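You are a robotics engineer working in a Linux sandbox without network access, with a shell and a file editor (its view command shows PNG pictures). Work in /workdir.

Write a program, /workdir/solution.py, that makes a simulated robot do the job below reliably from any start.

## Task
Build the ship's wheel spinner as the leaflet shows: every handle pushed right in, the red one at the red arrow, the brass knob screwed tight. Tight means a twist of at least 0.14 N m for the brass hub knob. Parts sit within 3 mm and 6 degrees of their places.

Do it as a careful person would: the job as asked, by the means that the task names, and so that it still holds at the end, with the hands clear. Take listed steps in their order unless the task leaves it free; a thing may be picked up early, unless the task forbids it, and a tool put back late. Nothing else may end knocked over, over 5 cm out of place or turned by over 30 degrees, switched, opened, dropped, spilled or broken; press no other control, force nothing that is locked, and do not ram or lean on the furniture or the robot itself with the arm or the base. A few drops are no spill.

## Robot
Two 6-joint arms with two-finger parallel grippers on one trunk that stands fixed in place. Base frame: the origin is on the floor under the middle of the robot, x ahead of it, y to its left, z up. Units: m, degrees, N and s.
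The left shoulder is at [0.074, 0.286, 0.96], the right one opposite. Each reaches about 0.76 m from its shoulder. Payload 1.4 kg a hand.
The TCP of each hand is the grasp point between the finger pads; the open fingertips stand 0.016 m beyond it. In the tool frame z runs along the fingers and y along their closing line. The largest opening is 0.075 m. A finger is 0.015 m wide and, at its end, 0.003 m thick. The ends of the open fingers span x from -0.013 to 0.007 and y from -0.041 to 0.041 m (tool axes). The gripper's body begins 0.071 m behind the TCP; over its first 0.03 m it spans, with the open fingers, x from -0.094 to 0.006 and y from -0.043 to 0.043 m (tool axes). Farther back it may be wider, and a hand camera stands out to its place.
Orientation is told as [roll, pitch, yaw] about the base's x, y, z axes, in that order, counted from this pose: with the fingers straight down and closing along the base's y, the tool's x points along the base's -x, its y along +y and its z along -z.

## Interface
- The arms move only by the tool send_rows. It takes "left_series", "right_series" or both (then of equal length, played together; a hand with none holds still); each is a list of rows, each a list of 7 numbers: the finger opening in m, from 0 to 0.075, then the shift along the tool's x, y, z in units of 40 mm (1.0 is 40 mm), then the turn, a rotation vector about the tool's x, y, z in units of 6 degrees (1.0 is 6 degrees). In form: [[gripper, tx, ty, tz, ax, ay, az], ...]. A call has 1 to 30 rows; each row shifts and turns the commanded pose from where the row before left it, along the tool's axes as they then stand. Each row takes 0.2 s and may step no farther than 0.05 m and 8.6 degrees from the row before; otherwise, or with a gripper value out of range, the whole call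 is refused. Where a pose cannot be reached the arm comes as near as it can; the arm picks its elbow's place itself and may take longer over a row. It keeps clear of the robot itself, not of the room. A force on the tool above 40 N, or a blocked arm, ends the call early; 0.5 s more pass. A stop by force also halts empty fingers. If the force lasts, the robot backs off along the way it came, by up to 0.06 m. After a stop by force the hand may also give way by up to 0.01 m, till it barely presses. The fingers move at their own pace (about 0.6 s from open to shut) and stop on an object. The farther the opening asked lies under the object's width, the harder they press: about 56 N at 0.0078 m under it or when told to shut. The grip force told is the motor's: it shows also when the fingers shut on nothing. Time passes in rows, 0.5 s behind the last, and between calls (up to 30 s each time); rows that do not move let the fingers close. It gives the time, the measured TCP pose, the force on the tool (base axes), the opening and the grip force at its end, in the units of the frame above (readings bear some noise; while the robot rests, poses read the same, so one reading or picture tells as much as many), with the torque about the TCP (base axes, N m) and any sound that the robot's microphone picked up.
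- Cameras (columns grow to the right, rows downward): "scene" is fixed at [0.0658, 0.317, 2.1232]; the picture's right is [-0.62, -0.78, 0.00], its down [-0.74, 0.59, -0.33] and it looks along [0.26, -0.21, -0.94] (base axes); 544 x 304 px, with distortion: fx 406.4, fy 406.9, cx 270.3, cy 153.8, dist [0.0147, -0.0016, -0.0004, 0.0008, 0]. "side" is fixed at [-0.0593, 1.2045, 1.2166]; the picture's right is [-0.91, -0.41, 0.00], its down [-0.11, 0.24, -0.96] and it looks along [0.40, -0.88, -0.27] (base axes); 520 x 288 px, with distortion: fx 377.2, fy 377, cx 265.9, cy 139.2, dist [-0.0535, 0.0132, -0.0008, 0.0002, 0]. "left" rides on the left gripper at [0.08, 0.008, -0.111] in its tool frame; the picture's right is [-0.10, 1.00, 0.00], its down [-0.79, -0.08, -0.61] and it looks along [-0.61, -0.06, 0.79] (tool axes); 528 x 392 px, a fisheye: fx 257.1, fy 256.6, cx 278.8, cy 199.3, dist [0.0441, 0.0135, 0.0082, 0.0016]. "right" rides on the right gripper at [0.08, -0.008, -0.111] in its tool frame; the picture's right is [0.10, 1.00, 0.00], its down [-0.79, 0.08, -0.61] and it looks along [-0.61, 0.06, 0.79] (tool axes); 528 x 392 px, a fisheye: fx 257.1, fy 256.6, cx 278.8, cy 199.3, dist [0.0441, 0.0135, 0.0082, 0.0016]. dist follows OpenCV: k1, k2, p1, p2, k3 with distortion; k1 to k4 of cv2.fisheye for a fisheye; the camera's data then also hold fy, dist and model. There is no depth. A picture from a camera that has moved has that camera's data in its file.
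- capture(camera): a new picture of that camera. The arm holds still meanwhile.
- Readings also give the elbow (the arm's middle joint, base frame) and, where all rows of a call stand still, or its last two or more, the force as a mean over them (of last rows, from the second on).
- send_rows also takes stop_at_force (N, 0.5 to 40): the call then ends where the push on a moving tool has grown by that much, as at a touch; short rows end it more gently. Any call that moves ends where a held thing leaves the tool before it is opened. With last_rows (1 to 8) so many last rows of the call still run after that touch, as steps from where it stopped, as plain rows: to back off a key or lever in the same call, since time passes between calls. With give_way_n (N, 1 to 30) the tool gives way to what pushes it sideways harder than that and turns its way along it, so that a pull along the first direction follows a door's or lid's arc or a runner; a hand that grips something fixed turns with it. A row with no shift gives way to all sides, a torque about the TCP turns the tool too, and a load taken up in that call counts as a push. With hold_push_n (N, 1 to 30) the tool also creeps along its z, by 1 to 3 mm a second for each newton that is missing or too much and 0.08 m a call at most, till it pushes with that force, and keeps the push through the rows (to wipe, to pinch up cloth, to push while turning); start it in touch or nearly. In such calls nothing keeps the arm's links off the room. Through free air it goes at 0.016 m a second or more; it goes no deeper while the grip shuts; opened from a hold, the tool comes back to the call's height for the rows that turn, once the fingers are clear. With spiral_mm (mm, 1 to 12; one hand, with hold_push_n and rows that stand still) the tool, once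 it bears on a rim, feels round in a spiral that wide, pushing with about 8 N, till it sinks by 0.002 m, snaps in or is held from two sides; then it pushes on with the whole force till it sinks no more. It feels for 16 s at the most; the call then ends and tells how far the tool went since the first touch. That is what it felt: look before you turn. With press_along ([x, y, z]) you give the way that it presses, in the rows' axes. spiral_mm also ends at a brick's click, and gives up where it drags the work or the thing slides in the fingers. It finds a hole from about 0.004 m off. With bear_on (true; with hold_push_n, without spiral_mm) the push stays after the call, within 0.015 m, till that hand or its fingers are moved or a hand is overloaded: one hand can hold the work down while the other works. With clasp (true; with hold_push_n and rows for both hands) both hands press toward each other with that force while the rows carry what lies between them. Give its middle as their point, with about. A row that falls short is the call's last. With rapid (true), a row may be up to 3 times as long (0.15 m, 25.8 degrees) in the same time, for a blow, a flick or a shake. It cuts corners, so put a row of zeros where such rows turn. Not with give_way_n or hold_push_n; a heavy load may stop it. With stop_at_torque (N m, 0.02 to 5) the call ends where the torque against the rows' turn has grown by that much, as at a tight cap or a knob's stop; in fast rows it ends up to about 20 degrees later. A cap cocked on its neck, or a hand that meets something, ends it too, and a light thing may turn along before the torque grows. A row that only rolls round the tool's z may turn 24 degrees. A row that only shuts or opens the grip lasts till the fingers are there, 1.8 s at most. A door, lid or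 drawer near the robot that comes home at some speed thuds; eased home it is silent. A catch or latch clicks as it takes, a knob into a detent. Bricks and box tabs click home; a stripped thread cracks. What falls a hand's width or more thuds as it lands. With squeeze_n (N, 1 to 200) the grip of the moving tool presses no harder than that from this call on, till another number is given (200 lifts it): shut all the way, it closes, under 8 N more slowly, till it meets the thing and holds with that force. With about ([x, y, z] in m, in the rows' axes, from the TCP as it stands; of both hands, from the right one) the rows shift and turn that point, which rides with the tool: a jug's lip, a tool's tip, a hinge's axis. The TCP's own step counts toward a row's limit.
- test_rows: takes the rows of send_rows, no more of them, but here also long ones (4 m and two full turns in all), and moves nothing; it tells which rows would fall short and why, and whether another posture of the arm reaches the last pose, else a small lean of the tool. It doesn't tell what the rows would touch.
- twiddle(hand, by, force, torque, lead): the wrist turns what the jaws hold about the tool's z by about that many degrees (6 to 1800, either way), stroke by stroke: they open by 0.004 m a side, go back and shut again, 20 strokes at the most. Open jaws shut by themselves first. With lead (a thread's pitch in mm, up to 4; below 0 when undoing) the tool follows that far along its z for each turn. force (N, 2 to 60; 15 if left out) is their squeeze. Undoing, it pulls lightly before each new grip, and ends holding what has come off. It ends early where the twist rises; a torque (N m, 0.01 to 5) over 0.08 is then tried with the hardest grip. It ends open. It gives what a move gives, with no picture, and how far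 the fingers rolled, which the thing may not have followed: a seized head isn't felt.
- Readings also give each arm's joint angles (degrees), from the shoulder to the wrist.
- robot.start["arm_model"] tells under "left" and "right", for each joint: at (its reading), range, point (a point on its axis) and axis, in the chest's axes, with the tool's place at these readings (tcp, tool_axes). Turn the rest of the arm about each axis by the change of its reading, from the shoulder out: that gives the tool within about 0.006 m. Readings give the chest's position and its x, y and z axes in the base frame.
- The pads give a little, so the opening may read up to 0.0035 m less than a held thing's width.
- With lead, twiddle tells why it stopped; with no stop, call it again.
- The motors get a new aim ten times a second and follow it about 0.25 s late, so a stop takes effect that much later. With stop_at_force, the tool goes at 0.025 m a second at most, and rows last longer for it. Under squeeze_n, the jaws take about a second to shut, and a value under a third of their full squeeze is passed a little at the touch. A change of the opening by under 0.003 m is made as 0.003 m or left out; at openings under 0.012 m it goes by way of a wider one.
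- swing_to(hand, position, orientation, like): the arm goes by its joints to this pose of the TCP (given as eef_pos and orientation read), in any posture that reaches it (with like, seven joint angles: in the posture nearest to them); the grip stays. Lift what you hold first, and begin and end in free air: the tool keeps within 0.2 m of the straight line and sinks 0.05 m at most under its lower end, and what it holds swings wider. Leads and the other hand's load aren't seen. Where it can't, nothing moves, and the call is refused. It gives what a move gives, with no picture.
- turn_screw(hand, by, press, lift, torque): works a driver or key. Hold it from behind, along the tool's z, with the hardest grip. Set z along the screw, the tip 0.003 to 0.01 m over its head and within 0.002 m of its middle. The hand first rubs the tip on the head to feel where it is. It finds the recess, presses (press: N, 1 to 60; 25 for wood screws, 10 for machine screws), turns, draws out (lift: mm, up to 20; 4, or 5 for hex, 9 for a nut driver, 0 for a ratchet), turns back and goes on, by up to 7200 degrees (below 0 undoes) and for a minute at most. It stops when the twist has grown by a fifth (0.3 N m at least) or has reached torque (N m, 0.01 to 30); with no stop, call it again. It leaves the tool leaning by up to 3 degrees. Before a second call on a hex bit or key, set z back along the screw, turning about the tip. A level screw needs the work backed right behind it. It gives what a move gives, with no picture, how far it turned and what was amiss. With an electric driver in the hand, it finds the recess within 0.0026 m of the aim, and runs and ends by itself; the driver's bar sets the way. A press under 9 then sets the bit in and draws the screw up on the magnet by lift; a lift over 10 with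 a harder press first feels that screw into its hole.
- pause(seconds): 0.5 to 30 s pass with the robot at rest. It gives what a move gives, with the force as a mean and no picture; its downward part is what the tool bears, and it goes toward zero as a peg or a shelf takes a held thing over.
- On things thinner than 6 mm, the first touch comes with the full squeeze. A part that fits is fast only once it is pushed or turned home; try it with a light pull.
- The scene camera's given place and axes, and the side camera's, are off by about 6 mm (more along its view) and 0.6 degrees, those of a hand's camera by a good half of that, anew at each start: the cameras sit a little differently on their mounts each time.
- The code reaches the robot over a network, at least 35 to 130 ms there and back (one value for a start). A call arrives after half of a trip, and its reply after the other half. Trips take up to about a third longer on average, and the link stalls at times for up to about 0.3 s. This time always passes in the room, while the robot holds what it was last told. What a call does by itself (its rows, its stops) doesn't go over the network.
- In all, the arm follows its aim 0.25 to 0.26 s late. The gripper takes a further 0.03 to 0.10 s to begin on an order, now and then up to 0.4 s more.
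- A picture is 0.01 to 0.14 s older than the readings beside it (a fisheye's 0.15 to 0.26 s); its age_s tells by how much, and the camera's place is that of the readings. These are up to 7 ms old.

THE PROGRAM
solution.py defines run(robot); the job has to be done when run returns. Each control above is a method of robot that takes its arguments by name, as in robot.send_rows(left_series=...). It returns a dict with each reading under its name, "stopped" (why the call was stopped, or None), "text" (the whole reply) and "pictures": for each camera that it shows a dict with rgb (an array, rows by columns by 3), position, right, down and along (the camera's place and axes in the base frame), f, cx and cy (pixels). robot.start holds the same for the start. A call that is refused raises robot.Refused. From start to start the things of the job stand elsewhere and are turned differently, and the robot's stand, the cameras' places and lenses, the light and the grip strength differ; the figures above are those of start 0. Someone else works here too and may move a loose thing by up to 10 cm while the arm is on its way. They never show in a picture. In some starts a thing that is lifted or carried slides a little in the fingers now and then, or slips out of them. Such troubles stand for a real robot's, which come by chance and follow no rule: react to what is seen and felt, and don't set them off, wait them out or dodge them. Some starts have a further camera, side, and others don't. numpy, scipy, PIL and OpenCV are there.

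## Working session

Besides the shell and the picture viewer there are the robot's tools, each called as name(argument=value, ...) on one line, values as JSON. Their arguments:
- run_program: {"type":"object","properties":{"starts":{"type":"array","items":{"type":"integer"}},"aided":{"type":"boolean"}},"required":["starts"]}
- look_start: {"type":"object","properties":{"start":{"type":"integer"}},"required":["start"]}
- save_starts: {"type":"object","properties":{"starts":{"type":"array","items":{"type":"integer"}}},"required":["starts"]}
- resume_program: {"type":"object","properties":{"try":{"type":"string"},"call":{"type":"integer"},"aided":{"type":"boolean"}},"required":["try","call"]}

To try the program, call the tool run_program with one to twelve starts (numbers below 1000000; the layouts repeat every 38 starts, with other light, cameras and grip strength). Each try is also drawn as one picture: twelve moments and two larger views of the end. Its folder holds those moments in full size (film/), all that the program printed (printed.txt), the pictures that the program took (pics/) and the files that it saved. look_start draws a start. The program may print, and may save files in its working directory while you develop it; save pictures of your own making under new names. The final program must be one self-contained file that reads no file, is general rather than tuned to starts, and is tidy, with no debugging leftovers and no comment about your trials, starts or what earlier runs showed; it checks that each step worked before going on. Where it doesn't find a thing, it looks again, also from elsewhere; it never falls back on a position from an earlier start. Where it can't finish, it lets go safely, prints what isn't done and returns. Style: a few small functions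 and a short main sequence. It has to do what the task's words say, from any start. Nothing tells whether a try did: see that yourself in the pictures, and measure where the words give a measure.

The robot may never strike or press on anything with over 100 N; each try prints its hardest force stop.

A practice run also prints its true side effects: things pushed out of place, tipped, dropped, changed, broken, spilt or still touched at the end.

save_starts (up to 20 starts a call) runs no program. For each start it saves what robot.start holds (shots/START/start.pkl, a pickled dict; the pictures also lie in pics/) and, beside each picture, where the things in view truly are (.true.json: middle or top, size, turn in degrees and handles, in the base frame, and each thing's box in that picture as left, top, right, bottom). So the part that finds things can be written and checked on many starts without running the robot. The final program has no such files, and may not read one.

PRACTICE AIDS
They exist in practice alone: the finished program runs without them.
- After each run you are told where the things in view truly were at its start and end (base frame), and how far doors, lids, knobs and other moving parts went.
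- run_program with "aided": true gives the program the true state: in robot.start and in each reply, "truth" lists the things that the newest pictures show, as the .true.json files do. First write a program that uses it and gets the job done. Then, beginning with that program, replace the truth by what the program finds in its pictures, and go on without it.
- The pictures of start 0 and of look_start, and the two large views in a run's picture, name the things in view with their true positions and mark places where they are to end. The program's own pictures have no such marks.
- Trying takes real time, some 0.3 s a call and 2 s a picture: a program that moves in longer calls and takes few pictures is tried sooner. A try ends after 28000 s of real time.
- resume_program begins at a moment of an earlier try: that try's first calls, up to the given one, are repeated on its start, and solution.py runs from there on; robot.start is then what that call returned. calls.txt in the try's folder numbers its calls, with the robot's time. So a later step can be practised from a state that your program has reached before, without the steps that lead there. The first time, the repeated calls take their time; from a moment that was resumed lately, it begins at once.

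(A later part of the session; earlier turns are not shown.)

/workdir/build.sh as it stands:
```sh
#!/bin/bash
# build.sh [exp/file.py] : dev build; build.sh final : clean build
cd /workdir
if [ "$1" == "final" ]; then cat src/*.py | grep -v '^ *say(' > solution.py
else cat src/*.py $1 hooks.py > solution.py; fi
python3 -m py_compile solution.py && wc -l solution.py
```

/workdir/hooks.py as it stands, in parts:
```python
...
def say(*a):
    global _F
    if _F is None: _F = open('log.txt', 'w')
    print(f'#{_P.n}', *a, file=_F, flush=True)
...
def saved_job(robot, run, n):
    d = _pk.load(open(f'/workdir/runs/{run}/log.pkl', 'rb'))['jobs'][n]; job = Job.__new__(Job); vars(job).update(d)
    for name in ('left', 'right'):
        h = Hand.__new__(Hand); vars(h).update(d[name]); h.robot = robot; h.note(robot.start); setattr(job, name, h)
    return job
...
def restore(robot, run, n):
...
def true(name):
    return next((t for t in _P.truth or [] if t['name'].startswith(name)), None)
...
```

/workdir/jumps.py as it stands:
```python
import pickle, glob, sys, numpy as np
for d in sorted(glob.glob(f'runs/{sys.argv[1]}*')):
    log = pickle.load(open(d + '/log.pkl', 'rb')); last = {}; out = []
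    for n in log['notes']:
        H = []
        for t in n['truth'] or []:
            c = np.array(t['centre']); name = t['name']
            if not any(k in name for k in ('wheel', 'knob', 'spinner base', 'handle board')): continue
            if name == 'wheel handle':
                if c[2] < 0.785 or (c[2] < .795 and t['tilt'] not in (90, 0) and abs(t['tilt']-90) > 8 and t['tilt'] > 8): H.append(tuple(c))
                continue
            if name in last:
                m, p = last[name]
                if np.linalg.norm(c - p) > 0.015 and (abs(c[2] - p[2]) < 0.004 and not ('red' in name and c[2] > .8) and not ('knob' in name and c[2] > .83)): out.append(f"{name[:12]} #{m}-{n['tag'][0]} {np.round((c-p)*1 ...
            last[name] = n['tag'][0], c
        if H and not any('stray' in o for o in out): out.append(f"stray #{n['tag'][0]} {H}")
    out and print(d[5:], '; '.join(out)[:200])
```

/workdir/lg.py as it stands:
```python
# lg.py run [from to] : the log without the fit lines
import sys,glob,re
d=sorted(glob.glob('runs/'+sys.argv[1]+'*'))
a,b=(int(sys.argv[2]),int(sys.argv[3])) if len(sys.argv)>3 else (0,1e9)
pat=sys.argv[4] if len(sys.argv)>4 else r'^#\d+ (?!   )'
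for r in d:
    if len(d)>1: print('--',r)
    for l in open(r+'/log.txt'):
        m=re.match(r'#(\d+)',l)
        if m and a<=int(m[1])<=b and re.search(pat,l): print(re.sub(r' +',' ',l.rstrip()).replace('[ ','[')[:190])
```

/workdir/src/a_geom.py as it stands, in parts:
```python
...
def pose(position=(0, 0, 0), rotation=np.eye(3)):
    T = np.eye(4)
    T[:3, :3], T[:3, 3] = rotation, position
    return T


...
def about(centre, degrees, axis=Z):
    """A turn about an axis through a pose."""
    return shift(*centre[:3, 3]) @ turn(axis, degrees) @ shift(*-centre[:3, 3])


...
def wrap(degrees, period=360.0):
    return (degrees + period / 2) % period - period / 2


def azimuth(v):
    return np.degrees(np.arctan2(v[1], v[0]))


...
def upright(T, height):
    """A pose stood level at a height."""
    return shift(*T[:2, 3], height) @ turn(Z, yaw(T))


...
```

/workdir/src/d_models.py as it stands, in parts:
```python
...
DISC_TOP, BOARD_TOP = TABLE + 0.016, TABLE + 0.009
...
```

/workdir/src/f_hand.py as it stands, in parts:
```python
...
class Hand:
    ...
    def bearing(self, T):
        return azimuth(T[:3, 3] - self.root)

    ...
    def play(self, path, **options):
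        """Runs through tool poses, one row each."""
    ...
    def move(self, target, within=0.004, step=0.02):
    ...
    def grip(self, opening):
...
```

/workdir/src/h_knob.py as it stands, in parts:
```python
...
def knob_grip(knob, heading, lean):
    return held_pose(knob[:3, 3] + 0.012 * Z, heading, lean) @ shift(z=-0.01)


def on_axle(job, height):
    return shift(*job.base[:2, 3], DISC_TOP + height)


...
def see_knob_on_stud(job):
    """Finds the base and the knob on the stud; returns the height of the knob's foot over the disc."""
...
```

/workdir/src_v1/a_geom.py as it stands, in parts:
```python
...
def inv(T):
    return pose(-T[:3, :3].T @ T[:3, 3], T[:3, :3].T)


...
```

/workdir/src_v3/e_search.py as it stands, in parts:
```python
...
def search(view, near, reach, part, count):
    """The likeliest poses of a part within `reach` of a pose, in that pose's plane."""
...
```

View /workdir/v/a.png

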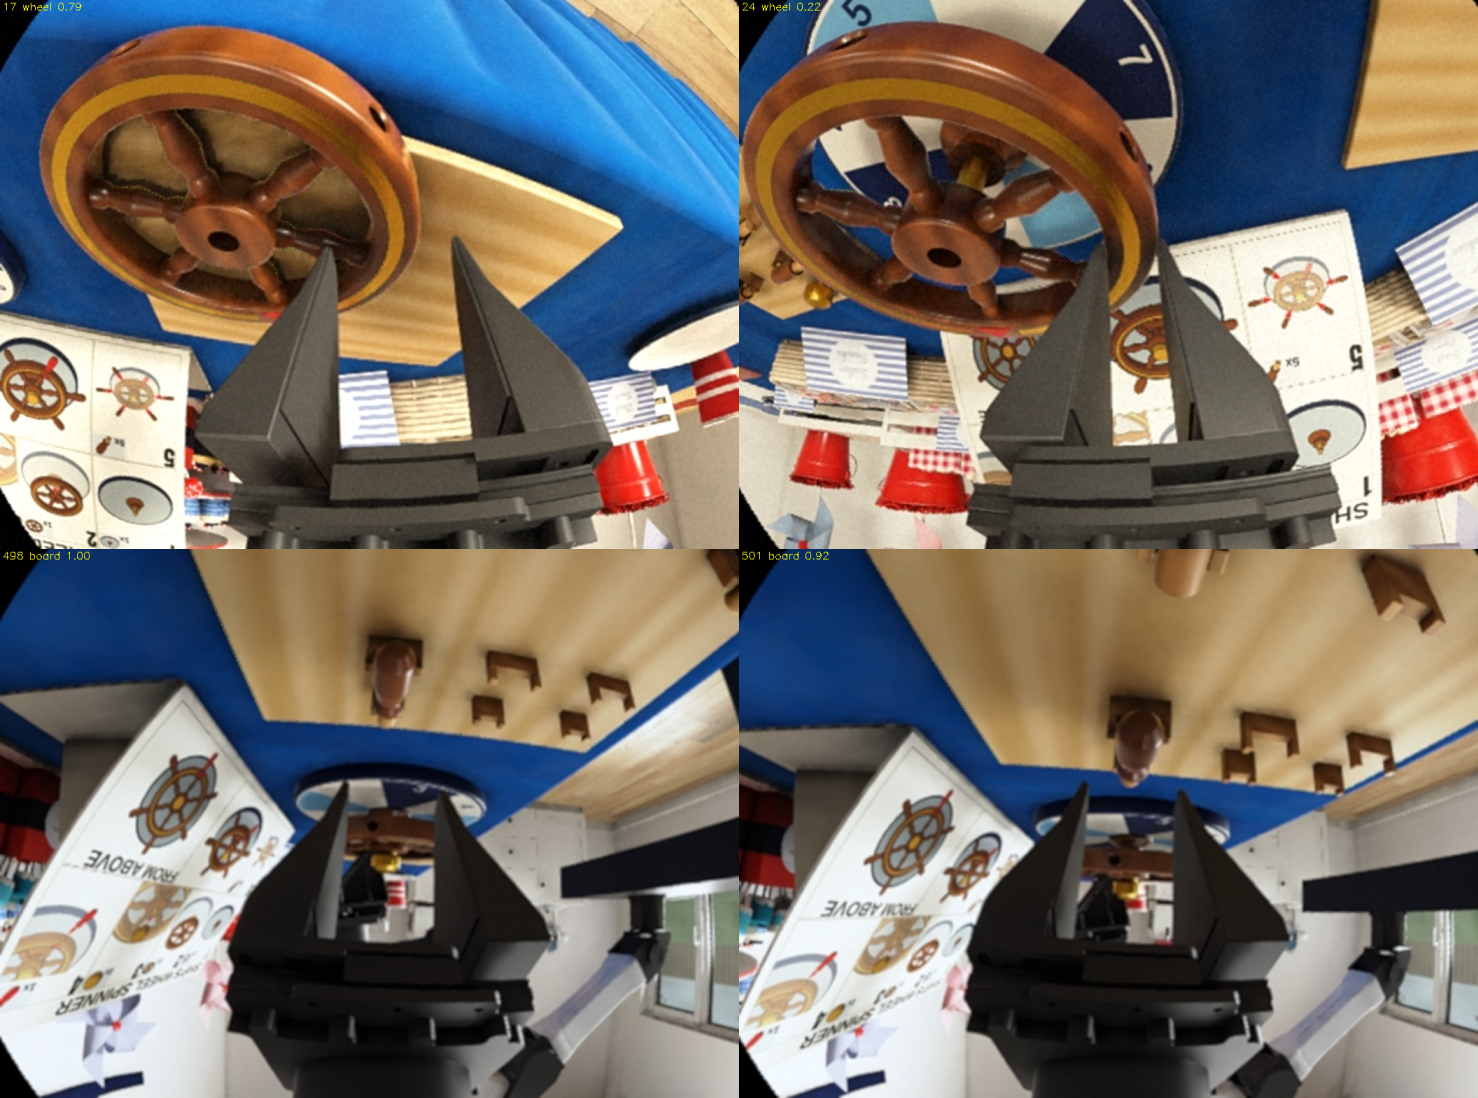

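```bash
cd /workdir; for s in 76 82 111 102 79; do python3 lg.py 031_start$s 0 900 ' twist |knob height|spinner' | grep -B7 -m1 -A0 "xxxx" ; python3 - <<EOF
import re
L=[l for l in open('/workdir/runs/031_start$s/log.txt') if re.search(' twist |knob height|  spinner',l)]
k=max(i for i,l in enumerate(L) if ' twist ' in l)
print('-- $s')
for l in L[k-6:k+3]: print(re.sub(r' +',' ',re.sub(r'spinner.*?<','<',l.rstrip()))[:130])
EOF
done
```

```text
-- 76
#292 twist 80 None [-0.07 0.39 0.07]
#296 <numb 517 93 797 y-85 t0> <ship 517 93 811 y-129 t0>
#296 knob height 0.59 0.0477 <bras 517 93 836 y1 t0>
#299 twist 80 stopped in row 8 (left hand): the torque grew by t [-0.06 -0.01 -0.16]
#303 <numb 517 93 797 y-85 t0> <ship 517 93 811 y-130 t0>
#303 knob height 0.7 0.0477 <bras 517 93 836 y-27 t0>
#305 twist 14 stopped in row 15 (left hand): the torque grew by [0.14 0.04 0.01]
#309 <numb 518 93 797 y-86 t0> <ship 518 93 811 y-130 t0>
#309 knob height 0.62 0.0476 <bras 518 93 836 y-34 t0>
-- 82
#335 twist 60 None [ 0.07 -0.5 0.05]
#339 <numb 540 40 797 y173 t0> <ship 540 40 811 y-54 t0>
#339 knob height 0.56 0.048 <bras 540 40 836 y-130 t0>
#342 twist 60 stopped in row 18 (left hand): the torque grew by [ 0.04 -0.03 -0.05]
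#346 <numb 540 41 797 y173 t0> <ship 540 41 811 y-54 t0>
#346 knob height 0.52 0.0477 <bras 540 41 836 y178 t0>
#348 twist 14 stopped in row 20 (left hand): the torque grew by [ 0.05 -0.11 0. ]
#352 <numb 540 41 797 y172 t0> <ship 540 41 811 y-54 t0>
#352 knob height 0.63 0.0479 <bras 540 41 836 y168 t0>
-- 111
#238 twist 100 None [0.09 0.12 0.07]
#242 <numb 520 192 797 y-102 t0> <ship 520 192 811 y38 t0>
#242 knob height 0.58 0.0484 <bras 520 192 836 y92 t0>
#245 twist 100 stopped in row 17 (left hand): the torque grew by [-0.11 0.14 -0.09]
#249 <numb 520 192 797 y-102 t0> <ship 520 192 811 y38 t0>
#249 knob height 0.56 0.0483 <bras 520 192 836 y11 t0>
#252 twist 14 stopped in row 20 (left hand): the torque grew by [ 0.06 0.02 -0.01]
#256 <numb 521 193 797 y-104 t0> <ship 521 194 811 y36 t0>
#256 knob height 0.62 0.048 <bras 521 193 836 y1 t0>
-- 102
#246 twist 100 None [0.26 0.13 0.08]
#250 <numb 398 42 797 y-94 t0> <ship 398 42 811 y-61 t0>
#250 knob height 0.65 0.0478 <bras 398 42 836 y110 t0>
#253 twist 100 stopped in row 17 (left hand): the torque grew by [-0.07 0.09 -0.18]
#257 <numb 399 40 797 y-96 t0> <ship 399 40 811 y-63 t0>
#257 knob height 0.62 0.0478 <bras 399 40 836 y30 t0>
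#259 twist 14 None [-0.12 0.12 0.31]
#263 <numb 402 42 797 y-102 t0> <ship 402 41 811 y-69 t0>
#263 knob height 0.71 0.0477 <bras 402 42 836 y18 t0>
-- 79
#238 twist 100 None [-0.1 -0.18 0.14]
#242 <numb 371 100 797 y128 t0> <ship 371 101 811 y105 t0>
#242 knob height 0.61 0.0482 <bras 371 100 836 y2 t0>
#244 twist 100 stopped in row 17 (left hand): the torque grew by [-0.04 0.05 -0.19]
#248 <numb 371 101 797 y128 t0> <ship 371 101 811 y105 t0>
#248 knob height 0.52 0.0478 <bras 371 101 836 y-77 t0>
#250 twist 14 stopped in row 17 (left hand): the torque grew by [ 0. -0.01 0.02]
#254 <numb 372 102 797 y126 t0> <ship 371 102 811 y103 t0>
#254 knob height 0.57 0.0478 <bras 372 102 836 y-85 t0>
```

```bash
cd /workdir; cat > exp/tight.py <<'EOF'
def run(robot):
    RUN, N = CASE
    log = _pk.load(open(f'/workdir/runs/{RUN}/log.pkl', 'rb'))
    job = saved_job(robot, RUN, max(k for k in log['jobs'] if k <= N))
    (L, R), _ = restore(robot, RUN, N)
    hand = job.left
    hand.tilt, hand.offset, hand.opening = L.tilt, L.offset, L.opening
    F = [f for f in log['fits'] if f['tag'][0] <= N]
    base, wheel = [[f for f in F if f['model'] == m and f['joint']][-1]['T'] for m in ('base_model', 'wheel_model')]
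    job.base = upright(base, DISC_TOP); job.wheel = job.base @ inv(base) @ wheel
    job.knob = on_axle(job, 0.048)
    see_knob_on_stud(job)
    hand.move(knob_grip(job.knob, hand.bearing(job.base), 15), 0.002)
    hand.grip(0)
    def rel():
        robot.capture(camera='left')
        return f"knob-base {wrap(true('brass')['yaw'] - true('numb')['yaw']):.0f} base {true('numb')['yaw']}"
    say('start', rel(), hand.torque)
    for k in range(14):
        hand.play([about(job.base, a) @ hand.pose for a in (1, 2, 3)] + [about(job.base, 3) @ hand.pose] * 2)
        say('back', round(azimuth(-hand.pose[:3, 0]), 1), rel(), hand.torque, hand.force)
    for k in range(14):
        hand.play([about(job.base, -a) @ hand.pose for a in (1, 2, 3)] + [about(job.base, -3) @ hand.pose] * 2)
        say('fore', round(azimuth(-hand.pose[:3, 0]), 1), rel(), hand.torque, hand.force)
CASE = '031_start111', 256
EOF
./build.sh exp/tight.py
```

```text
1571 solution.py
```

resume_program(try="031_start111", call=256, aided=true)

```text
start 111: the program ran to its end; ended at 519 s after 62 calls; force stops 0; side effects: wheel knob is still touched; picture: runs/032_start111/film.png
truly, at the start (base frame, m): numbered spinner base middle [0.518, 0.183, 0.797], turned -96.0 degrees; ship wheel middle [0.494, 0.539, 0.78], turned 60.0 degrees; wheel handle middle [0.427, -0.062, 0.788], turned 172.0 degrees; wheel handle middle [0.427, -0.187, 0.788], turned 172.0 degrees; wheel handle middle [0.485, -0.062, 0.788], turned 172.0 degrees; red wheel handle middle [0.485, -0.187, 0.788], turned 172.0 degrees; wheel handle middle [0.543, -0.062, 0.788], turned 172.0 degrees; wheel handle middle [0.543, -0.187, 0.788], turned 172.0 degrees; brass hub knob middle [0.595, -0.096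, 0.781], turned -90.0 degrees; handle board middle [0.507, -0.126, 0.773], turned -90.0 degrees
truly, at the end (base frame, m): numbered spinner base middle [0.522, 0.195, 0.797], turned -105.0 degrees; ship wheel middle [0.522, 0.196, 0.811], turned 36.0 degrees; wheel handle middle [0.427, -0.062, 0.788], turned 179.0 degrees; wheel handle middle [0.427, -0.187, 0.788], turned 179.0 degrees; wheel handle middle [0.485, -0.062, 0.788], turned 179.0 degrees; red wheel handle middle [0.485, -0.187, 0.788], turned 179.0 degrees; wheel handle middle [0.543, -0.062, 0.788], turned 179.0 degrees; wheel handle middle [0.543, -0.187, 0.788], turned 179.0 degrees; brass hub knob middle [0.522, 0.195, 0.836], turned 3.0 degrees; spinner leaflet middle [0.77, 0.18, 0.893], turned -90.0 degrees; handle board middle [0.507, -0.126, 0.773], turned -90.0 degrees; side plate middle [0.48, -0.54, 0.77], turned -90.0 degrees; wheel board middle [0.494, 0.539, 0.771], turned -90.0 degrees; striped menu card middle [0.744, 0.556, 0.802], turned -55.0 degrees; striped menu card middle [0.727, -0.254, 0.799], turned -121.0 degrees; wrapped lifebuoy biscuit middle [0.744, -0.387, 0.831], turned -119.0 degrees
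calls 62 cpu 1 robot time 519.3
```

```bash
cd /workdir; python3 lg.py 032 0 420 'start|back|fore' | cut -c1-130
```

```text
#6 start knob-base 105 base -104.0 [-0.1 -0.26 -0.04]
#8 back -11.8 knob-base 106 base -104.0 [-0.03 -0.22 -0.3 ] [-8.3 2.6 0.5]
#10 back -8.8 knob-base 109 base -104.0 [-0.11 0.26 -0.25] [6.7 -0.6 0.7]
#12 back -5.9 knob-base 112 base -104.0 [-0.02 -0.22 -0.25] [-7.4 2.6 0.9]
#14 back -2.8 knob-base 115 base -104.0 [0. -0.19 -0.26] [-9.5 2.3 -0.7]
#16 back 0.3 knob-base 118 base -104.0 [0.11 0.27 -0.24] [6.7 -2. 1.8]
#18 back 3.7 knob-base 122 base -104.0 [0.08 0.12 -0.22] [1.2 0.2 -0.1]
#20 back 6.9 knob-base 125 base -104.0 [0.11 0.11 -0.21] [1.1 -0.5 -0.8]
#22 back 9.7 knob-base 128 base -104.0 [0.11 0.15 -0.14] [0.4 0.7 0.4]
#24 back 13.1 knob-base 131 base -104.0 [-0.03 -0.02 -0.11] [-0.4 -0.6 -0.5]
#26 back 16.1 knob-base 134 base -104.0 [0.08 0.18 -0.08] [2. -0.5 -0.6]
#28 back 19.1 knob-base 137 base -104.0 [-0.06 -0.22 -0.03] [-7.3 1.3 0.3]
#30 back 22.1 knob-base 140 base -104.0 [-0.02 0.02 -0.09] [-1.7 0.8 -0.1]
#32 back 25.5 knob-base 143 base -104.0 [-0.16 -0.3 -0.09] [-7.9 0.9 -0.1]
#34 back 28.3 knob-base 146 base -104.0 [0.12 0.31 -0.17] [7.2 -1.6 1.4]
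#36 fore 26.3 knob-base 144 base -104.0 [-0.02 0.03 0.06] [5.2 -2.1 1.4]
#38 fore 23.6 knob-base 141 base -104.0 [0.2 0.36 0.09] [7.9 -2.3 1.1]
#40 fore 20.4 knob-base 138 base -104.0 [-0.1 -0.23 0.07] [-7. 1.6 0.3]
#42 fore 17.7 knob-base 135 base -104.0 [-0.09 -0.17 0.12] [-1.5 0.5 0. ]
#44 fore 14.4 knob-base 132 base -104.0 [0.04 -0.02 0.11] [-2.9 0.5 0. ]
#46 fore 11.7 knob-base 129 base -104.0 [0. -0.18 0.12] [0.1 -0.2 -1. ]
#48 fore 8.7 knob-base 127 base -104.0 [0.01 -0.27 0.15] [-7.3 1.6 -0.8]
#50 fore 6.0 knob-base 124 base -104.0 [0.03 -0.1 0.16] [-1.2 -0.5 -0.1]
#52 fore 3.1 knob-base 121 base -104.0 [-0.02 -0.17 0.21] [-1. 0.2 1.3]
#54 fore 0.3 knob-base 118 base -104.0 [0.06 0.01 0.22] [2.5 -1.7 0.6]
#56 fore -2.4 knob-base 116 base -104.0 [-0.04 -0.3 0.26] [-8.6 0. -0.3]
#58 fore -5.3 knob-base 113 base -104.0 [0.01 -0.11 0.32] [-4.3 0.4 0.1]
#60 fore -8.2 knob-base 111 base -105.0 [0. -0.23 0.29] [-8.4 1.6 -0.2]
#62 fore -11.4 knob-base 108 base -105.0 [-0.03 -0.28 0.29] [-7.4 0.8 0.4]
```

```bash
cd /workdir; python3 jumps.py 031 | head; for s in 79 91; do python3 lg.py 031_start$s 60 135 'take|held|FAILED|  knob|left the' | cut -c1-130; done
```

```text
031_start102 brass hub kn #64-67 [-11 -29   0]
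031_start129 brass hub kn #70-74 [-23 -62   0]
#71 knob 0.84 [301. -31.7 760. ] tilt [0. 0.] yaw -0.1
#71 knob [301. -31.7 760. ] tilt [0. 0.] yaw 0.1 <bras 298 -32 772 y-148 t0>
#74 knob 0.8 [300.8 -32.5 760. ] tilt [0. 0.] yaw 1.1
#74 knob [300.8 -32.5 760. ] tilt [0. 0.] yaw 2.0 <bras 298 -32 772 y-148 t0>
#76 take 0.0308 0.0022
#78 held [0.8 0. 19.9] tilt [0.3 -10. ] yaw 123.3
#79 send_rows stopped: stopped in row 6 (left hand): the held thing left the tool; the commanded pose is now the measured one
#79 FAILED fit_knob a part slipped out of the fingers
#85 knob 1.0 [296.9 -31.2 760. ] tilt [0. 0.] yaw 1.5
#85 knob [296.8 -31.2 760. ] tilt [0. 0.] yaw 1.1 <bras 293 -33 772 y-153 t0>
#88 knob 0.89 [297.2 -32.7 760. ] tilt [0. 0.] yaw 0.6
#88 knob [297.2 -32.7 760. ] tilt [0. 0.] yaw 0.3 <bras 293 -33 772 y-153 t0>
#91 knob 0.85 [296.3 -33.6 760. ] tilt [0. 0.] yaw 1.0
#91 knob [296.3 -33.6 760. ] tilt [0. 0.] yaw 1.6 <bras 293 -33 772 y-153 t0>
#93 take 0.0304 0.0004
#95 held [1.3 0. 22. ] tilt [0. -9.9] yaw 124.1
#112 knob height 0.66 0.0546 <bras 371 93 843 y179 t0>
#118 knob height 0.56 0.0543 <bras 371 93 842 y80 t0>
#124 knob height 0.62 0.0539 <bras 372 94 842 y-18 t0>
#130 knob height 0.62 0.0536 <bras 372 94 842 y-118 t0>
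#81 knob 0.93 [586.9 -278.7 769. ] tilt [0. 0.] yaw 1.1
#81 knob [586.9 -278.7 769. ] tilt [0. 0.] yaw 1.0 <bras 586 -279 781 y-90 t0>
#85 knob 0.71 [587.2 -277.3 769. ] tilt [0. 0.] yaw -0.3
#85 knob [587.2 -277.4 769. ] tilt [0. 0.] yaw -1.0 <bras 586 -279 781 y-90 t0>
#88 knob 0.8 [587.9 -277.4 769. ] tilt [0. 0.] yaw 1.2
#88 knob [587.9 -277.3 769. ] tilt [0. 0.] yaw -2.8 <bras 586 -279 781 y-90 t0>
#90 take 0.0309 0.0009
#92 held [2.7 0. 21.3] tilt [0.1 -19.7] yaw -174.5
#104 knob 0.8 [382. -103.1 760. ] tilt [0. 0.] yaw 0.4
#104 knob [382. -103.1 760. ] tilt [0. 0.] yaw -1.4 <bras 380 -102 772 y-60 t0>
#107 knob 0.89 [381. -103.5 760. ] tilt [0. 0.] yaw -2.4
#107 knob [381. -103.4 760. ] tilt [0. 0.] yaw -2.9 <bras 380 -102 772 y-60 t0>
#111 take 0.0306 0.0015
#113 held [6.2 0. 20.6] tilt [0.2 -28.9] yaw 127.2
#114 send_rows stopped: stopped in row 6 (left hand): the held thing left the tool; the commanded pose is now the measured one
#114 FAILED fit_knob a part slipped out of the fingers
#120 knob 0.89 [385.5 -101.8 760. ] tilt [0. 0.] yaw -2.7
#120 knob [385.5 -101.8 760. ] tilt [0. 0.] yaw -2.7 <bras 385 -101 772 y-70 t0>
#124 knob 0.85 [386.9 -100.9 760. ] tilt [0. 0.] yaw -3.5
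#124 knob [386.9 -100.9 760. ] tilt [0. 0.] yaw -3.2 <bras 385 -101 772 y-70 t0>
#127 knob 0.83 [386.4 -100.7 760. ] tilt [0. 0.] yaw -2.7
#127 knob [386.4 -100.7 760. ] tilt [0. 0.] yaw -2.3 <bras 385 -101 772 y-70 t0>
#129 take 0.0306 0.0016
#131 held [4.1 0. 19.8] tilt [0. -28.8] yaw 126.9
```

```bash
cd /workdir && ls && wc -l src/* && cat build.sh && cat src/f_hand.py src/g_job.py
```

```text
__pycache__
board5.pkl
build.sh
calls.py
dev.py
disc5.pkl
e1.py
ed.py
exp
h1.py
h10.py
h2.py
h3.py
h4.py
h5.pkl
h5.py
h6.py
h7.py
h8.py
h9.py
hooks.py
jumps.py
k1.py
k2.py
k3.py
k4.py
k5.py
k6.py
k7.py
k8.py
k9.py
lg.py
mm.py
mont.py
pics
runs
sh.py
shots
solution.py
src
src_v1
src_v2
src_v3
st.py
start0
t1.py
t10.py
t11.py
t12.py
t13.py
t14.py
t15.py
t16.py
t2.py
t3.py
t4.py
t5.py
t6.py
t7.py
t8.py
t9.py
tt.py
up.py
v
wheel5.pkl
   91 src/a_geom.py
   47 src/b_view.py
  153 src/c_fit.py
  108 src/d_models.py
  127 src/e_search.py
  161 src/f_hand.py
  248 src/g_job.py
  218 src/h_knob.py
  296 src/i_handles.py
 1449 total
#!/bin/bash
# build.sh [exp/file.py] : dev build; build.sh final : clean build
cd /workdir
if [ "$1" == "final" ]; then cat src/*.py | grep -v '^ *say(' > solution.py
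else cat src/*.py $1 hooks.py > solution.py; fi
python3 -m py_compile solution.py && wc -l solution.py


# ---------------------------------------------------------------- the hands

class Failed(Exception):
    """A step did not work out."""


class Slipped(Failed):
    """A thing left the fingers, over this place."""

    def __init__(self, place):
        super().__init__("a part slipped out of the fingers")
        self.place = place


def held_pose(position, heading, lean):
    """A tool pose whose fingers lean away from the camera, toward `heading`, and close level."""
    return shift(*position) @ turn(Z, heading) @ turn(Y, -lean) @ DOWN


class Hand:
    """One arm with its camera. Its poses are the readings, corrected by what it last saw at rest."""

    def __init__(self, robot, name):
        self.robot, self.name = robot, name
        self.root = np.array(robot.start["chest position"]) + np.array(robot.start["arm_model"][name]["point"][0]) * [1, 1, 0]
        self.tilt, self.offset, self.opening = np.eye(3), np.zeros(3), OPEN
        self.held = self.taken_at = None        # a held thing in the tool's axes, and the reading where it was taken
        self.note(robot.start)
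        self.told_mount = inv(self.read) @ View(robot.start["pictures"][name]).pose
        self.mounts = []
        self.find_mount(robot.start["pictures"][name])

    def note(self, reply):
        self.read = tool_pose(reply[f"{self.name}_eef_pos"], reply[f"{self.name}_orientation"])
        self.width = reply[f"{self.name}_gripper_width"]
        self.force = np.array(reply[f"{self.name}_wrist_force"])
        self.torque = np.array(reply[f"{self.name}_torque"])
        self.stopped = reply["stopped"]

    @property
    def pose(self):
        return pose(self.read[:3, 3] + self.offset, self.tilt @ self.read[:3, :3])

    def as_read(self, T):
        return pose(T[:3, 3] - self.offset, self.tilt.T @ T[:3, :3])

    def bearing(self, T):
        return azimuth(T[:3, 3] - self.root)

    def ease(self, T):
        """How many degrees the joints keep from their limits, and the elbow from straight, at a tool pose."""
        T = self.as_read(T)
        wrist = apply(T, (-0.0435, 0, -0.167)) - self.root
        arm = turn(Z, -azimuth(wrist))
        wrist, (x, _, z) = apply(arm, wrist), (arm @ T)[:3, :3].T
        lean = np.arctan2(z[0], -z[2])
        out, up = wrist[0] - 0.02 - 0.074 * np.sin(lean), wrist[2] + 0.074 * np.cos(lean)
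        bend = (out ** 2 + up ** 2 - 0.264 ** 2 - 0.252 ** 2) / (2 * 0.264 * 0.252)
        if bend >= 1:
            return -28 - 100 * (bend - 1)
        bend = np.arccos(bend)
        forearm = np.arctan2(up, out) - np.arctan2(0.264 * np.sin(bend), 0.252 + 0.264 * np.cos(bend))
        pitch = np.degrees(forearm - lean) + 76.2
        roll = np.degrees(np.arccos(np.clip(-x @ (np.cos(lean), 0, np.sin(lean)), -1, 1)))
        return min(np.degrees(bend) - 28, 88 - abs(pitch), 88 - np.degrees(np.arcsin(abs(z[1]))), 118 - roll)

    def eased(self, T):
        """A pose, with the fingers leaning further outward where the arm would be too straight."""
        poses = {lean: about(T, -lean, radial(self.bearing(T) + 90)) @ T for lean in range(0, 21, 4)}
        return poses[max(poses, key=lambda lean: min(self.ease(poses[lean]), 4) - 0.1 * lean)]

    def play(self, path, **options):
        """Runs through tool poses, one row each."""
        poses = [self.read] + [self.as_read(T) for T in path]
        steps = [inv(a) @ b for a, b in zip(poses, poses[1:])]
        rows = [[float(v) for v in (self.opening, *step[:3, 3] / 0.04, *np.degrees(rotvec(step)) / 6)] for step in steps]
        for first in range(0, len(rows), 30):
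            try:
                self.note(self.robot.send_rows(**{f"{self.name}_series": rows[first:first + 30]}, **options))
            except self.robot.Refused as why:
                raise Failed(f"a move was refused: {why}")
            if self.held is not None and self.width < 0.008:
                place, self.held = self.pose @ self.held, None
                raise Slipped(place)
            if self.stopped:
                break

    def line(self, target, step=0.02):
        start = self.pose
        way, spin = target[:3, 3] - start[:3, 3], rotvec(inv(start) @ target)
        count = int(max(np.linalg.norm(way) / step, np.degrees(np.linalg.norm(spin)) / 7)) + 1
        return [shift(*way * f) @ start @ nudge(np.r_[0, 0, 0, spin * f]) for f in np.arange(1, count + 1) / count]

    def miss(self, target):
        step = inv(self.pose) @ target
        return max(np.linalg.norm(step[:3, 3]), 0.05 * np.linalg.norm(rotvec(step)))

    def move(self, target, within=0.004, step=0.02):
        for _ in range(4):
            self.play(self.line(target, step))
            if self.miss(target) < within:
                return
            if self.stopped:
                raise Failed(f"the {self.name} hand was stopped on its way")
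        if self.miss(target) > 0.015:
            raise Failed(f"the {self.name} hand does not reach its aim")

    def travel(self, target, height, within=0.004):
        """Goes to a pose, crossing at a height if it is not near."""
        if apart(self.pose, target) > 0.03:
            if self.pose[2, 3] < height - 0.01:
                self.move(self.eased(above(self.pose, height - self.pose[2, 3])), 0.012)
            if target[2, 3] < height - 0.01:
                self.move(self.eased(above(target, height - target[2, 3])), 0.012)
        self.move(target, within)

    def push(self, direction, force, rows):
        self.play([self.pose] * rows, hold_push_n=force, press_along=(self.pose[:3, :3].T @ direction).tolist())

    def grip(self, opening):
        if opening > 0:
            self.held = None
        self.opening = opening
        for _ in range(3):
            self.play([self.pose] * 3)
            if not self.stopped:
                return

    def find_mount(self, picture):
        """Places the camera on the hand by where it sees the open fingers."""
        view = View(picture)
        view.pose = self.told_mount
        for step in ((0, 0, 0), (3, 0, -4), (-3, 0, 4), (0, 3, 0), (0, -3, 0)):
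            fingers = Body(view, shift(*np.array(step) / 1000), fingers_model, [0.005] * 3 + [0.3] * 3)
            T, share = fit([fingers], (10, 6, 3, 2))[0]
            self.mounts.append((share, inv(T) @ self.told_mount))
        self.mount = max(self.mounts, key=lambda found: found[0])[1]

    def look(self):
        self.note(self.robot.pause(seconds=0.5))
        picture = self.robot.capture(camera=self.name)["pictures"][self.name]
        if self.width > OPEN - 0.0005 and len(self.mounts) < 20:
            self.find_mount(picture)
        view = View(picture)
        view.pose = self.pose @ self.mount
        view.clear = 1 - silhouette(view, self.pose, gripper_shapes(self.width), 3)
        rows, columns = np.indices(view.clear.shape)
        view.clear[np.hypot(columns - view.middle[0], rows - view.middle[1]) > 300] = 0
        view.clear = cv2.erode(view.clear, np.ones((3, 3)), borderValue=0)
        return view

    def level(self, view, T, height):
        """Corrects the hand and its view by a thing seen at T that truly lies level at `height`."""
        before, tcp = self.pose, self.pose[:3, 3]
        righting = nudge(np.r_[0, 0, 0, np.cross(T[:3, 2], Z)])
        self.tilt = righting[:3, :3] @ self.tilt
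        self.offset[2] += height - (tcp + apply(righting, T[:3, 3] - tcp))[2]
        view.pose = self.pose @ inv(before) @ view.pose
        return upright(self.pose @ inv(before) @ T, height)


# ---------------------------------------------------------------- looking and taking

CLEAR = 0.885           # fingertips pass over everything at this height
LEANS = (10, 15, 20, 25, 30, 35, 40)


class Job:
    """The hands, and where the things were last seen. Till then: the middle of the area to search."""

    def __init__(self, robot):
        self.left, self.right = Hand(robot, "left"), Hand(robot, "right")
        self.board = shift(0.46, -0.2, BOARD_TOP)
        self.base = shift(0.46, 0.1, DISC_TOP)
        self.wheel = shift(0.43, 0.42, BOARD_TOP + WHEEL_THICK)
        self.knob = self.front = None
        self.fallen = None      # where the part of the present step slipped out
        self.started = False    # whether that part is on its stud or in its hole
        self.failures = 0       # of the present step
        self.handles = 0        # how many are right in


def easiest(options, poses, cost):
    """The cheapest option among those whose (hand, pose) pairs all lie well within reach."""
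    return max(options, key=lambda option: min(12, *(hand.ease(T) for hand, T in poses(option))) - cost(option))


def gaze(hand, place):
    """Holds the camera over a place, so that the fingers do not hide it."""
    def over(lean):
        return held_pose(place[:3, 3], hand.bearing(place), lean) @ shift(-0.026, 0, -0.15)
    hand.travel(over(easiest((0, *LEANS), lambda lean: [(hand, over(lean))], lambda lean: 0.1 * lean)), CLEAR, 0.015)


def views(hand, place, from_here=True):
    """Pictures of a place: from where the hand is, from over it and from around it."""
    if from_here:
        yield hand.look()
    for aside in ((0, 0), (-0.05, 0.08), (-0.05, -0.08), (0.05, 0)):
        gaze(hand, shift(*aside) @ place)
        yield hand.look()


def look_for(hand, part, near, reach, from_here=True):
    for view in views(hand, near, from_here):
        T = sight(view, part, near, reach)
        if T is not None:
            return view, T
    raise Failed(f"the {part.name} is not to be seen")


def survey(job):
    job.board = job.front = job.right.level(*look_for(job.right, BOARD, job.board, 0.2, False), BOARD_TOP)
    park(job.right)
    job.base = job.left.level(*look_for(job.left, BASE, job.base, 0.22, False), DISC_TOP)
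    job.knob = job.board @ shift(0.06, 0)


def approach(hand, thing, grip_on, see, heights):
    """Comes down over a thing, looking again at each height and following if it has moved."""
    for height in heights:
        for _ in range(4):
            hand.travel(above(grip_on(thing), height), CLEAR, 0.003)
            thing = see(thing)
            if hand.miss(above(grip_on(thing), height)) < 0.015 + 0.25 * height:
                break
        else:
            raise Failed("the hand does not get over the thing")
    return thing


def take(hand, grip, width):
    """Goes down to a grip and shuts the fingers, which must then have the right width between them."""
    hand.move(grip, 0.0015, 0.008)
    opening = hand.opening
    hand.grip(0)
    say('take', hand.width, round(hand.miss(grip), 4))
    if abs(hand.width - width) > 0.0022:
        let_go(hand, opening)
        raise Failed(f"the {hand.name} hand missed its grip")
    hand.taken_at = hand.read


def let_go(hand, opening):
    hand.grip(opening)
    hand.move(hand.eased(above(hand.pose, 0.045)), 0.01, 0.012)


def park(hand):
    rest = held_pose((0.32, 0.3 * np.sign(hand.root[1]), 0.95), 0, 10)
    if hand.miss(rest) > 0.03:
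        hand.travel(rest, CLEAR, 0.02)


def stand_back(hand):
    """Sets a held thing down where it was taken, lets go and withdraws, as far as each of these can be done."""
    if hand.held is not None:
        with suppress(Failed):
            hand.travel(hand.pose @ inv(hand.read) @ hand.taken_at, CLEAR)
    if hand.opening == 0:
        with suppress(Failed):
            let_go(hand, min(hand.width + 0.02, OPEN))
    with suppress(Failed):
        park(hand)


# ---------------------------------------------------------------- the wheel

RIM_WIDTH, RIM_OPENING = 0.0215, 0.045
PLAY = [0.0002, 0.0002, 0.0002, 0.3, 0.3, 8]        # of the wheel on its axle


def rim_grip(wheel, angle, side, lean):
    """A grip on the rim at an angle between two spokes; the fingers lean along the rim to one side."""
    heading = angle + 90 * side
    return wheel @ held_pose(0.0755 * radial(angle) - 0.001 * Z - 0.007 * radial(heading), heading, lean)


def seat_of(job):
    return shift(*job.base[:2, 3], DISC_TOP + WHEEL_TOP)


def see_spinner(job, hand, view, turning=True):
    """Finds the base with the wheel on it, and levels the hand by both. A wheel not turning keeps its place on the base."""
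    on_base, base = inv(job.base) @ job.wheel, None
    wheel = sight(view, WHEEL, job.wheel) if turning else None
    if wheel is not None:
        under = wheel @ shift(z=-WHEEL_TOP) @ turn(Z, yaw(job.base) - yaw(wheel))
        base = sight(view.without(wheel, WHEEL_SHAPES), BASE, under, 0.01)
        base = under if base is None else base
        on_base = shift(z=WHEEL_TOP) @ turn(Z, yaw(inv(base) @ wheel))
    else:
        base = sight(view.without(job.wheel, WHEEL_SHAPES, 4), BASE, job.base)
        if base is None:
            return False
    bodies = [Body(view.without(base @ on_base, WHEEL_SHAPES), base, base_model, FIXED),
              Body(view, base @ on_base, wheel_model, PLAY if turning else FIXED)]
    (base, _), (wheel, _) = fit(bodies, (4, 3, 2, 2), LOOSE)
    job.base = hand.level(view, base, DISC_TOP)
    job.wheel = job.base @ inv(base) @ wheel
    say('  spinner', desc(inv(job.base) @ job.wheel), truly('numb'), truly('ship'))
    return True


def find_spinner(job, hand, from_here=True):
    for view in views(hand, job.wheel, from_here):
        if see_spinner(job, hand, view):
            return view
    raise Failed("the wheel is not to be seen on its base")


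def pick_wheel(job):
    """Takes the wheel by its rim; returns the yaw at which it is best set down."""
    hand = job.left

    def see(near, from_here=True, reach=0.13):
        view, T = look_for(hand, WHEEL, near, reach, from_here)
        job.wheel = hand.level(view, T, near[2, 3]) if tilt(T) < 8 else T
        return job.wheel

    def plan(wheel):
        def poses(option):
            angle, side, lean, goal = option
            return [(hand, above(rim_grip(T, angle, side, lean), h))
                    for T in (wheel, seat_of(job) @ turn(Z, goal)) for h in (0, 0.08)]

        def cost(option):
            return 0.1 * option[2] + 0.05 * sum(abs(wrap(azimuth(-T[:3, 0]) - hand.bearing(T))) for _, T in poses(option)[::2])

        ways = [(angle, side, lean, hand.bearing(job.base) + aside - angle - 90 * side)
                for angle, side, lean, aside in product(range(30, 360, 60), (1, -1), LEANS[:5], (-40, -20, 0, 20, 40))]
        return easiest(ways, poses, cost)

    hand.opening = RIM_OPENING
    if job.fallen is not None:
        job.wheel, job.fallen = upright(job.fallen, BOARD_TOP + WHEEL_THICK), None
    wheel = see(job.wheel, False, 0.25)
    for _ in range(3):
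        *grip, goal = plan(wheel)
        say('grip', grip, round(goal))
        planned, wheel = wheel, approach(hand, wheel, lambda T: rim_grip(T, *grip), see, [0.08])
        if apart(planned, wheel) < 0.035 and abs(wrap(yaw(planned) - yaw(wheel))) < 10:
            break
    wheel = approach(hand, wheel, lambda T: rim_grip(T, *grip), see, [0.03])
    take(hand, rim_grip(wheel, *grip), RIM_WIDTH)
    hand.held = inv(hand.pose) @ wheel
    hand.move(above(hand.pose, 0.035), 0.01, 0.008)
    return goal


def see_held_wheel(job):
    """Finds the wheel in the hand and the base under it; returns the wheel's place over its seat."""
    hand = job.left
    view = hand.look()
    wheel = sight(view, WHEEL, hand.pose @ hand.held, 0.03)
    if wheel is None:
        raise Failed("the wheel is not to be seen in the hand")
    hand.held = inv(hand.pose) @ wheel
    base = sight(view.without(wheel, WHEEL_SHAPES), BASE, job.base)
    if base is None:
        raise Failed("the base is not to be seen under the wheel")
    job.base = hand.level(view, base, DISC_TOP)
    job.wheel = hand.pose @ hand.held
    say('  over seat', desc(inv(seat_of(job)) @ job.wheel), truly('numb'), truly('ship'))
    return inv(seat_of(job)) @ job.wheel


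def lower_wheel(job, goal):
    """Centres the held wheel over the axle and lowers it; where the hub catches, it is lifted and centred again."""
    hand = job.left

    def aim(height):
        return above(seat_of(job), height) @ turn(Z, goal) @ inv(hand.held)

    def centre(height, within):
        for _ in range(8):
            hand.travel(aim(height), CLEAR, within)
            over = see_held_wheel(job)
            if np.hypot(*over[:2, 3]) < within and tilt(over) < 1.5:
                return

    centre(0.06, 0.004)
    centre(0.042, 0.002)
    for _ in range(6):
        centre(0.028, 0.0009)
        hand.play(hand.line(aim(0.012), 0.003))
        over = see_held_wheel(job)
        if over[2, 3] < 0.0175:
            hand.play(hand.line(aim(0), 0.003))
            return
    raise Failed("the wheel does not go onto the axle")


def is_seated(job):
    view, wheel = look_for(job.left, WHEEL, job.wheel, 0.13)
    base = sight(view.without(wheel, WHEEL_SHAPES), BASE, job.base)
    job.wheel, over = wheel, inv(job.base if base is None else base) @ wheel
    say('  seated', desc(over))
    return np.linalg.norm(over[:3, 3] - WHEEL_TOP * Z) < 0.003 and tilt(over) < 4


def mount_wheel(job):
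    lower_wheel(job, pick_wheel(job))
    let_go(job.left, RIM_OPENING)
    job.wheel = upright(job.wheel, DISC_TOP + WHEEL_TOP)
    if not is_seated(job):
        raise Failed("the wheel does not sit on its axle")
```

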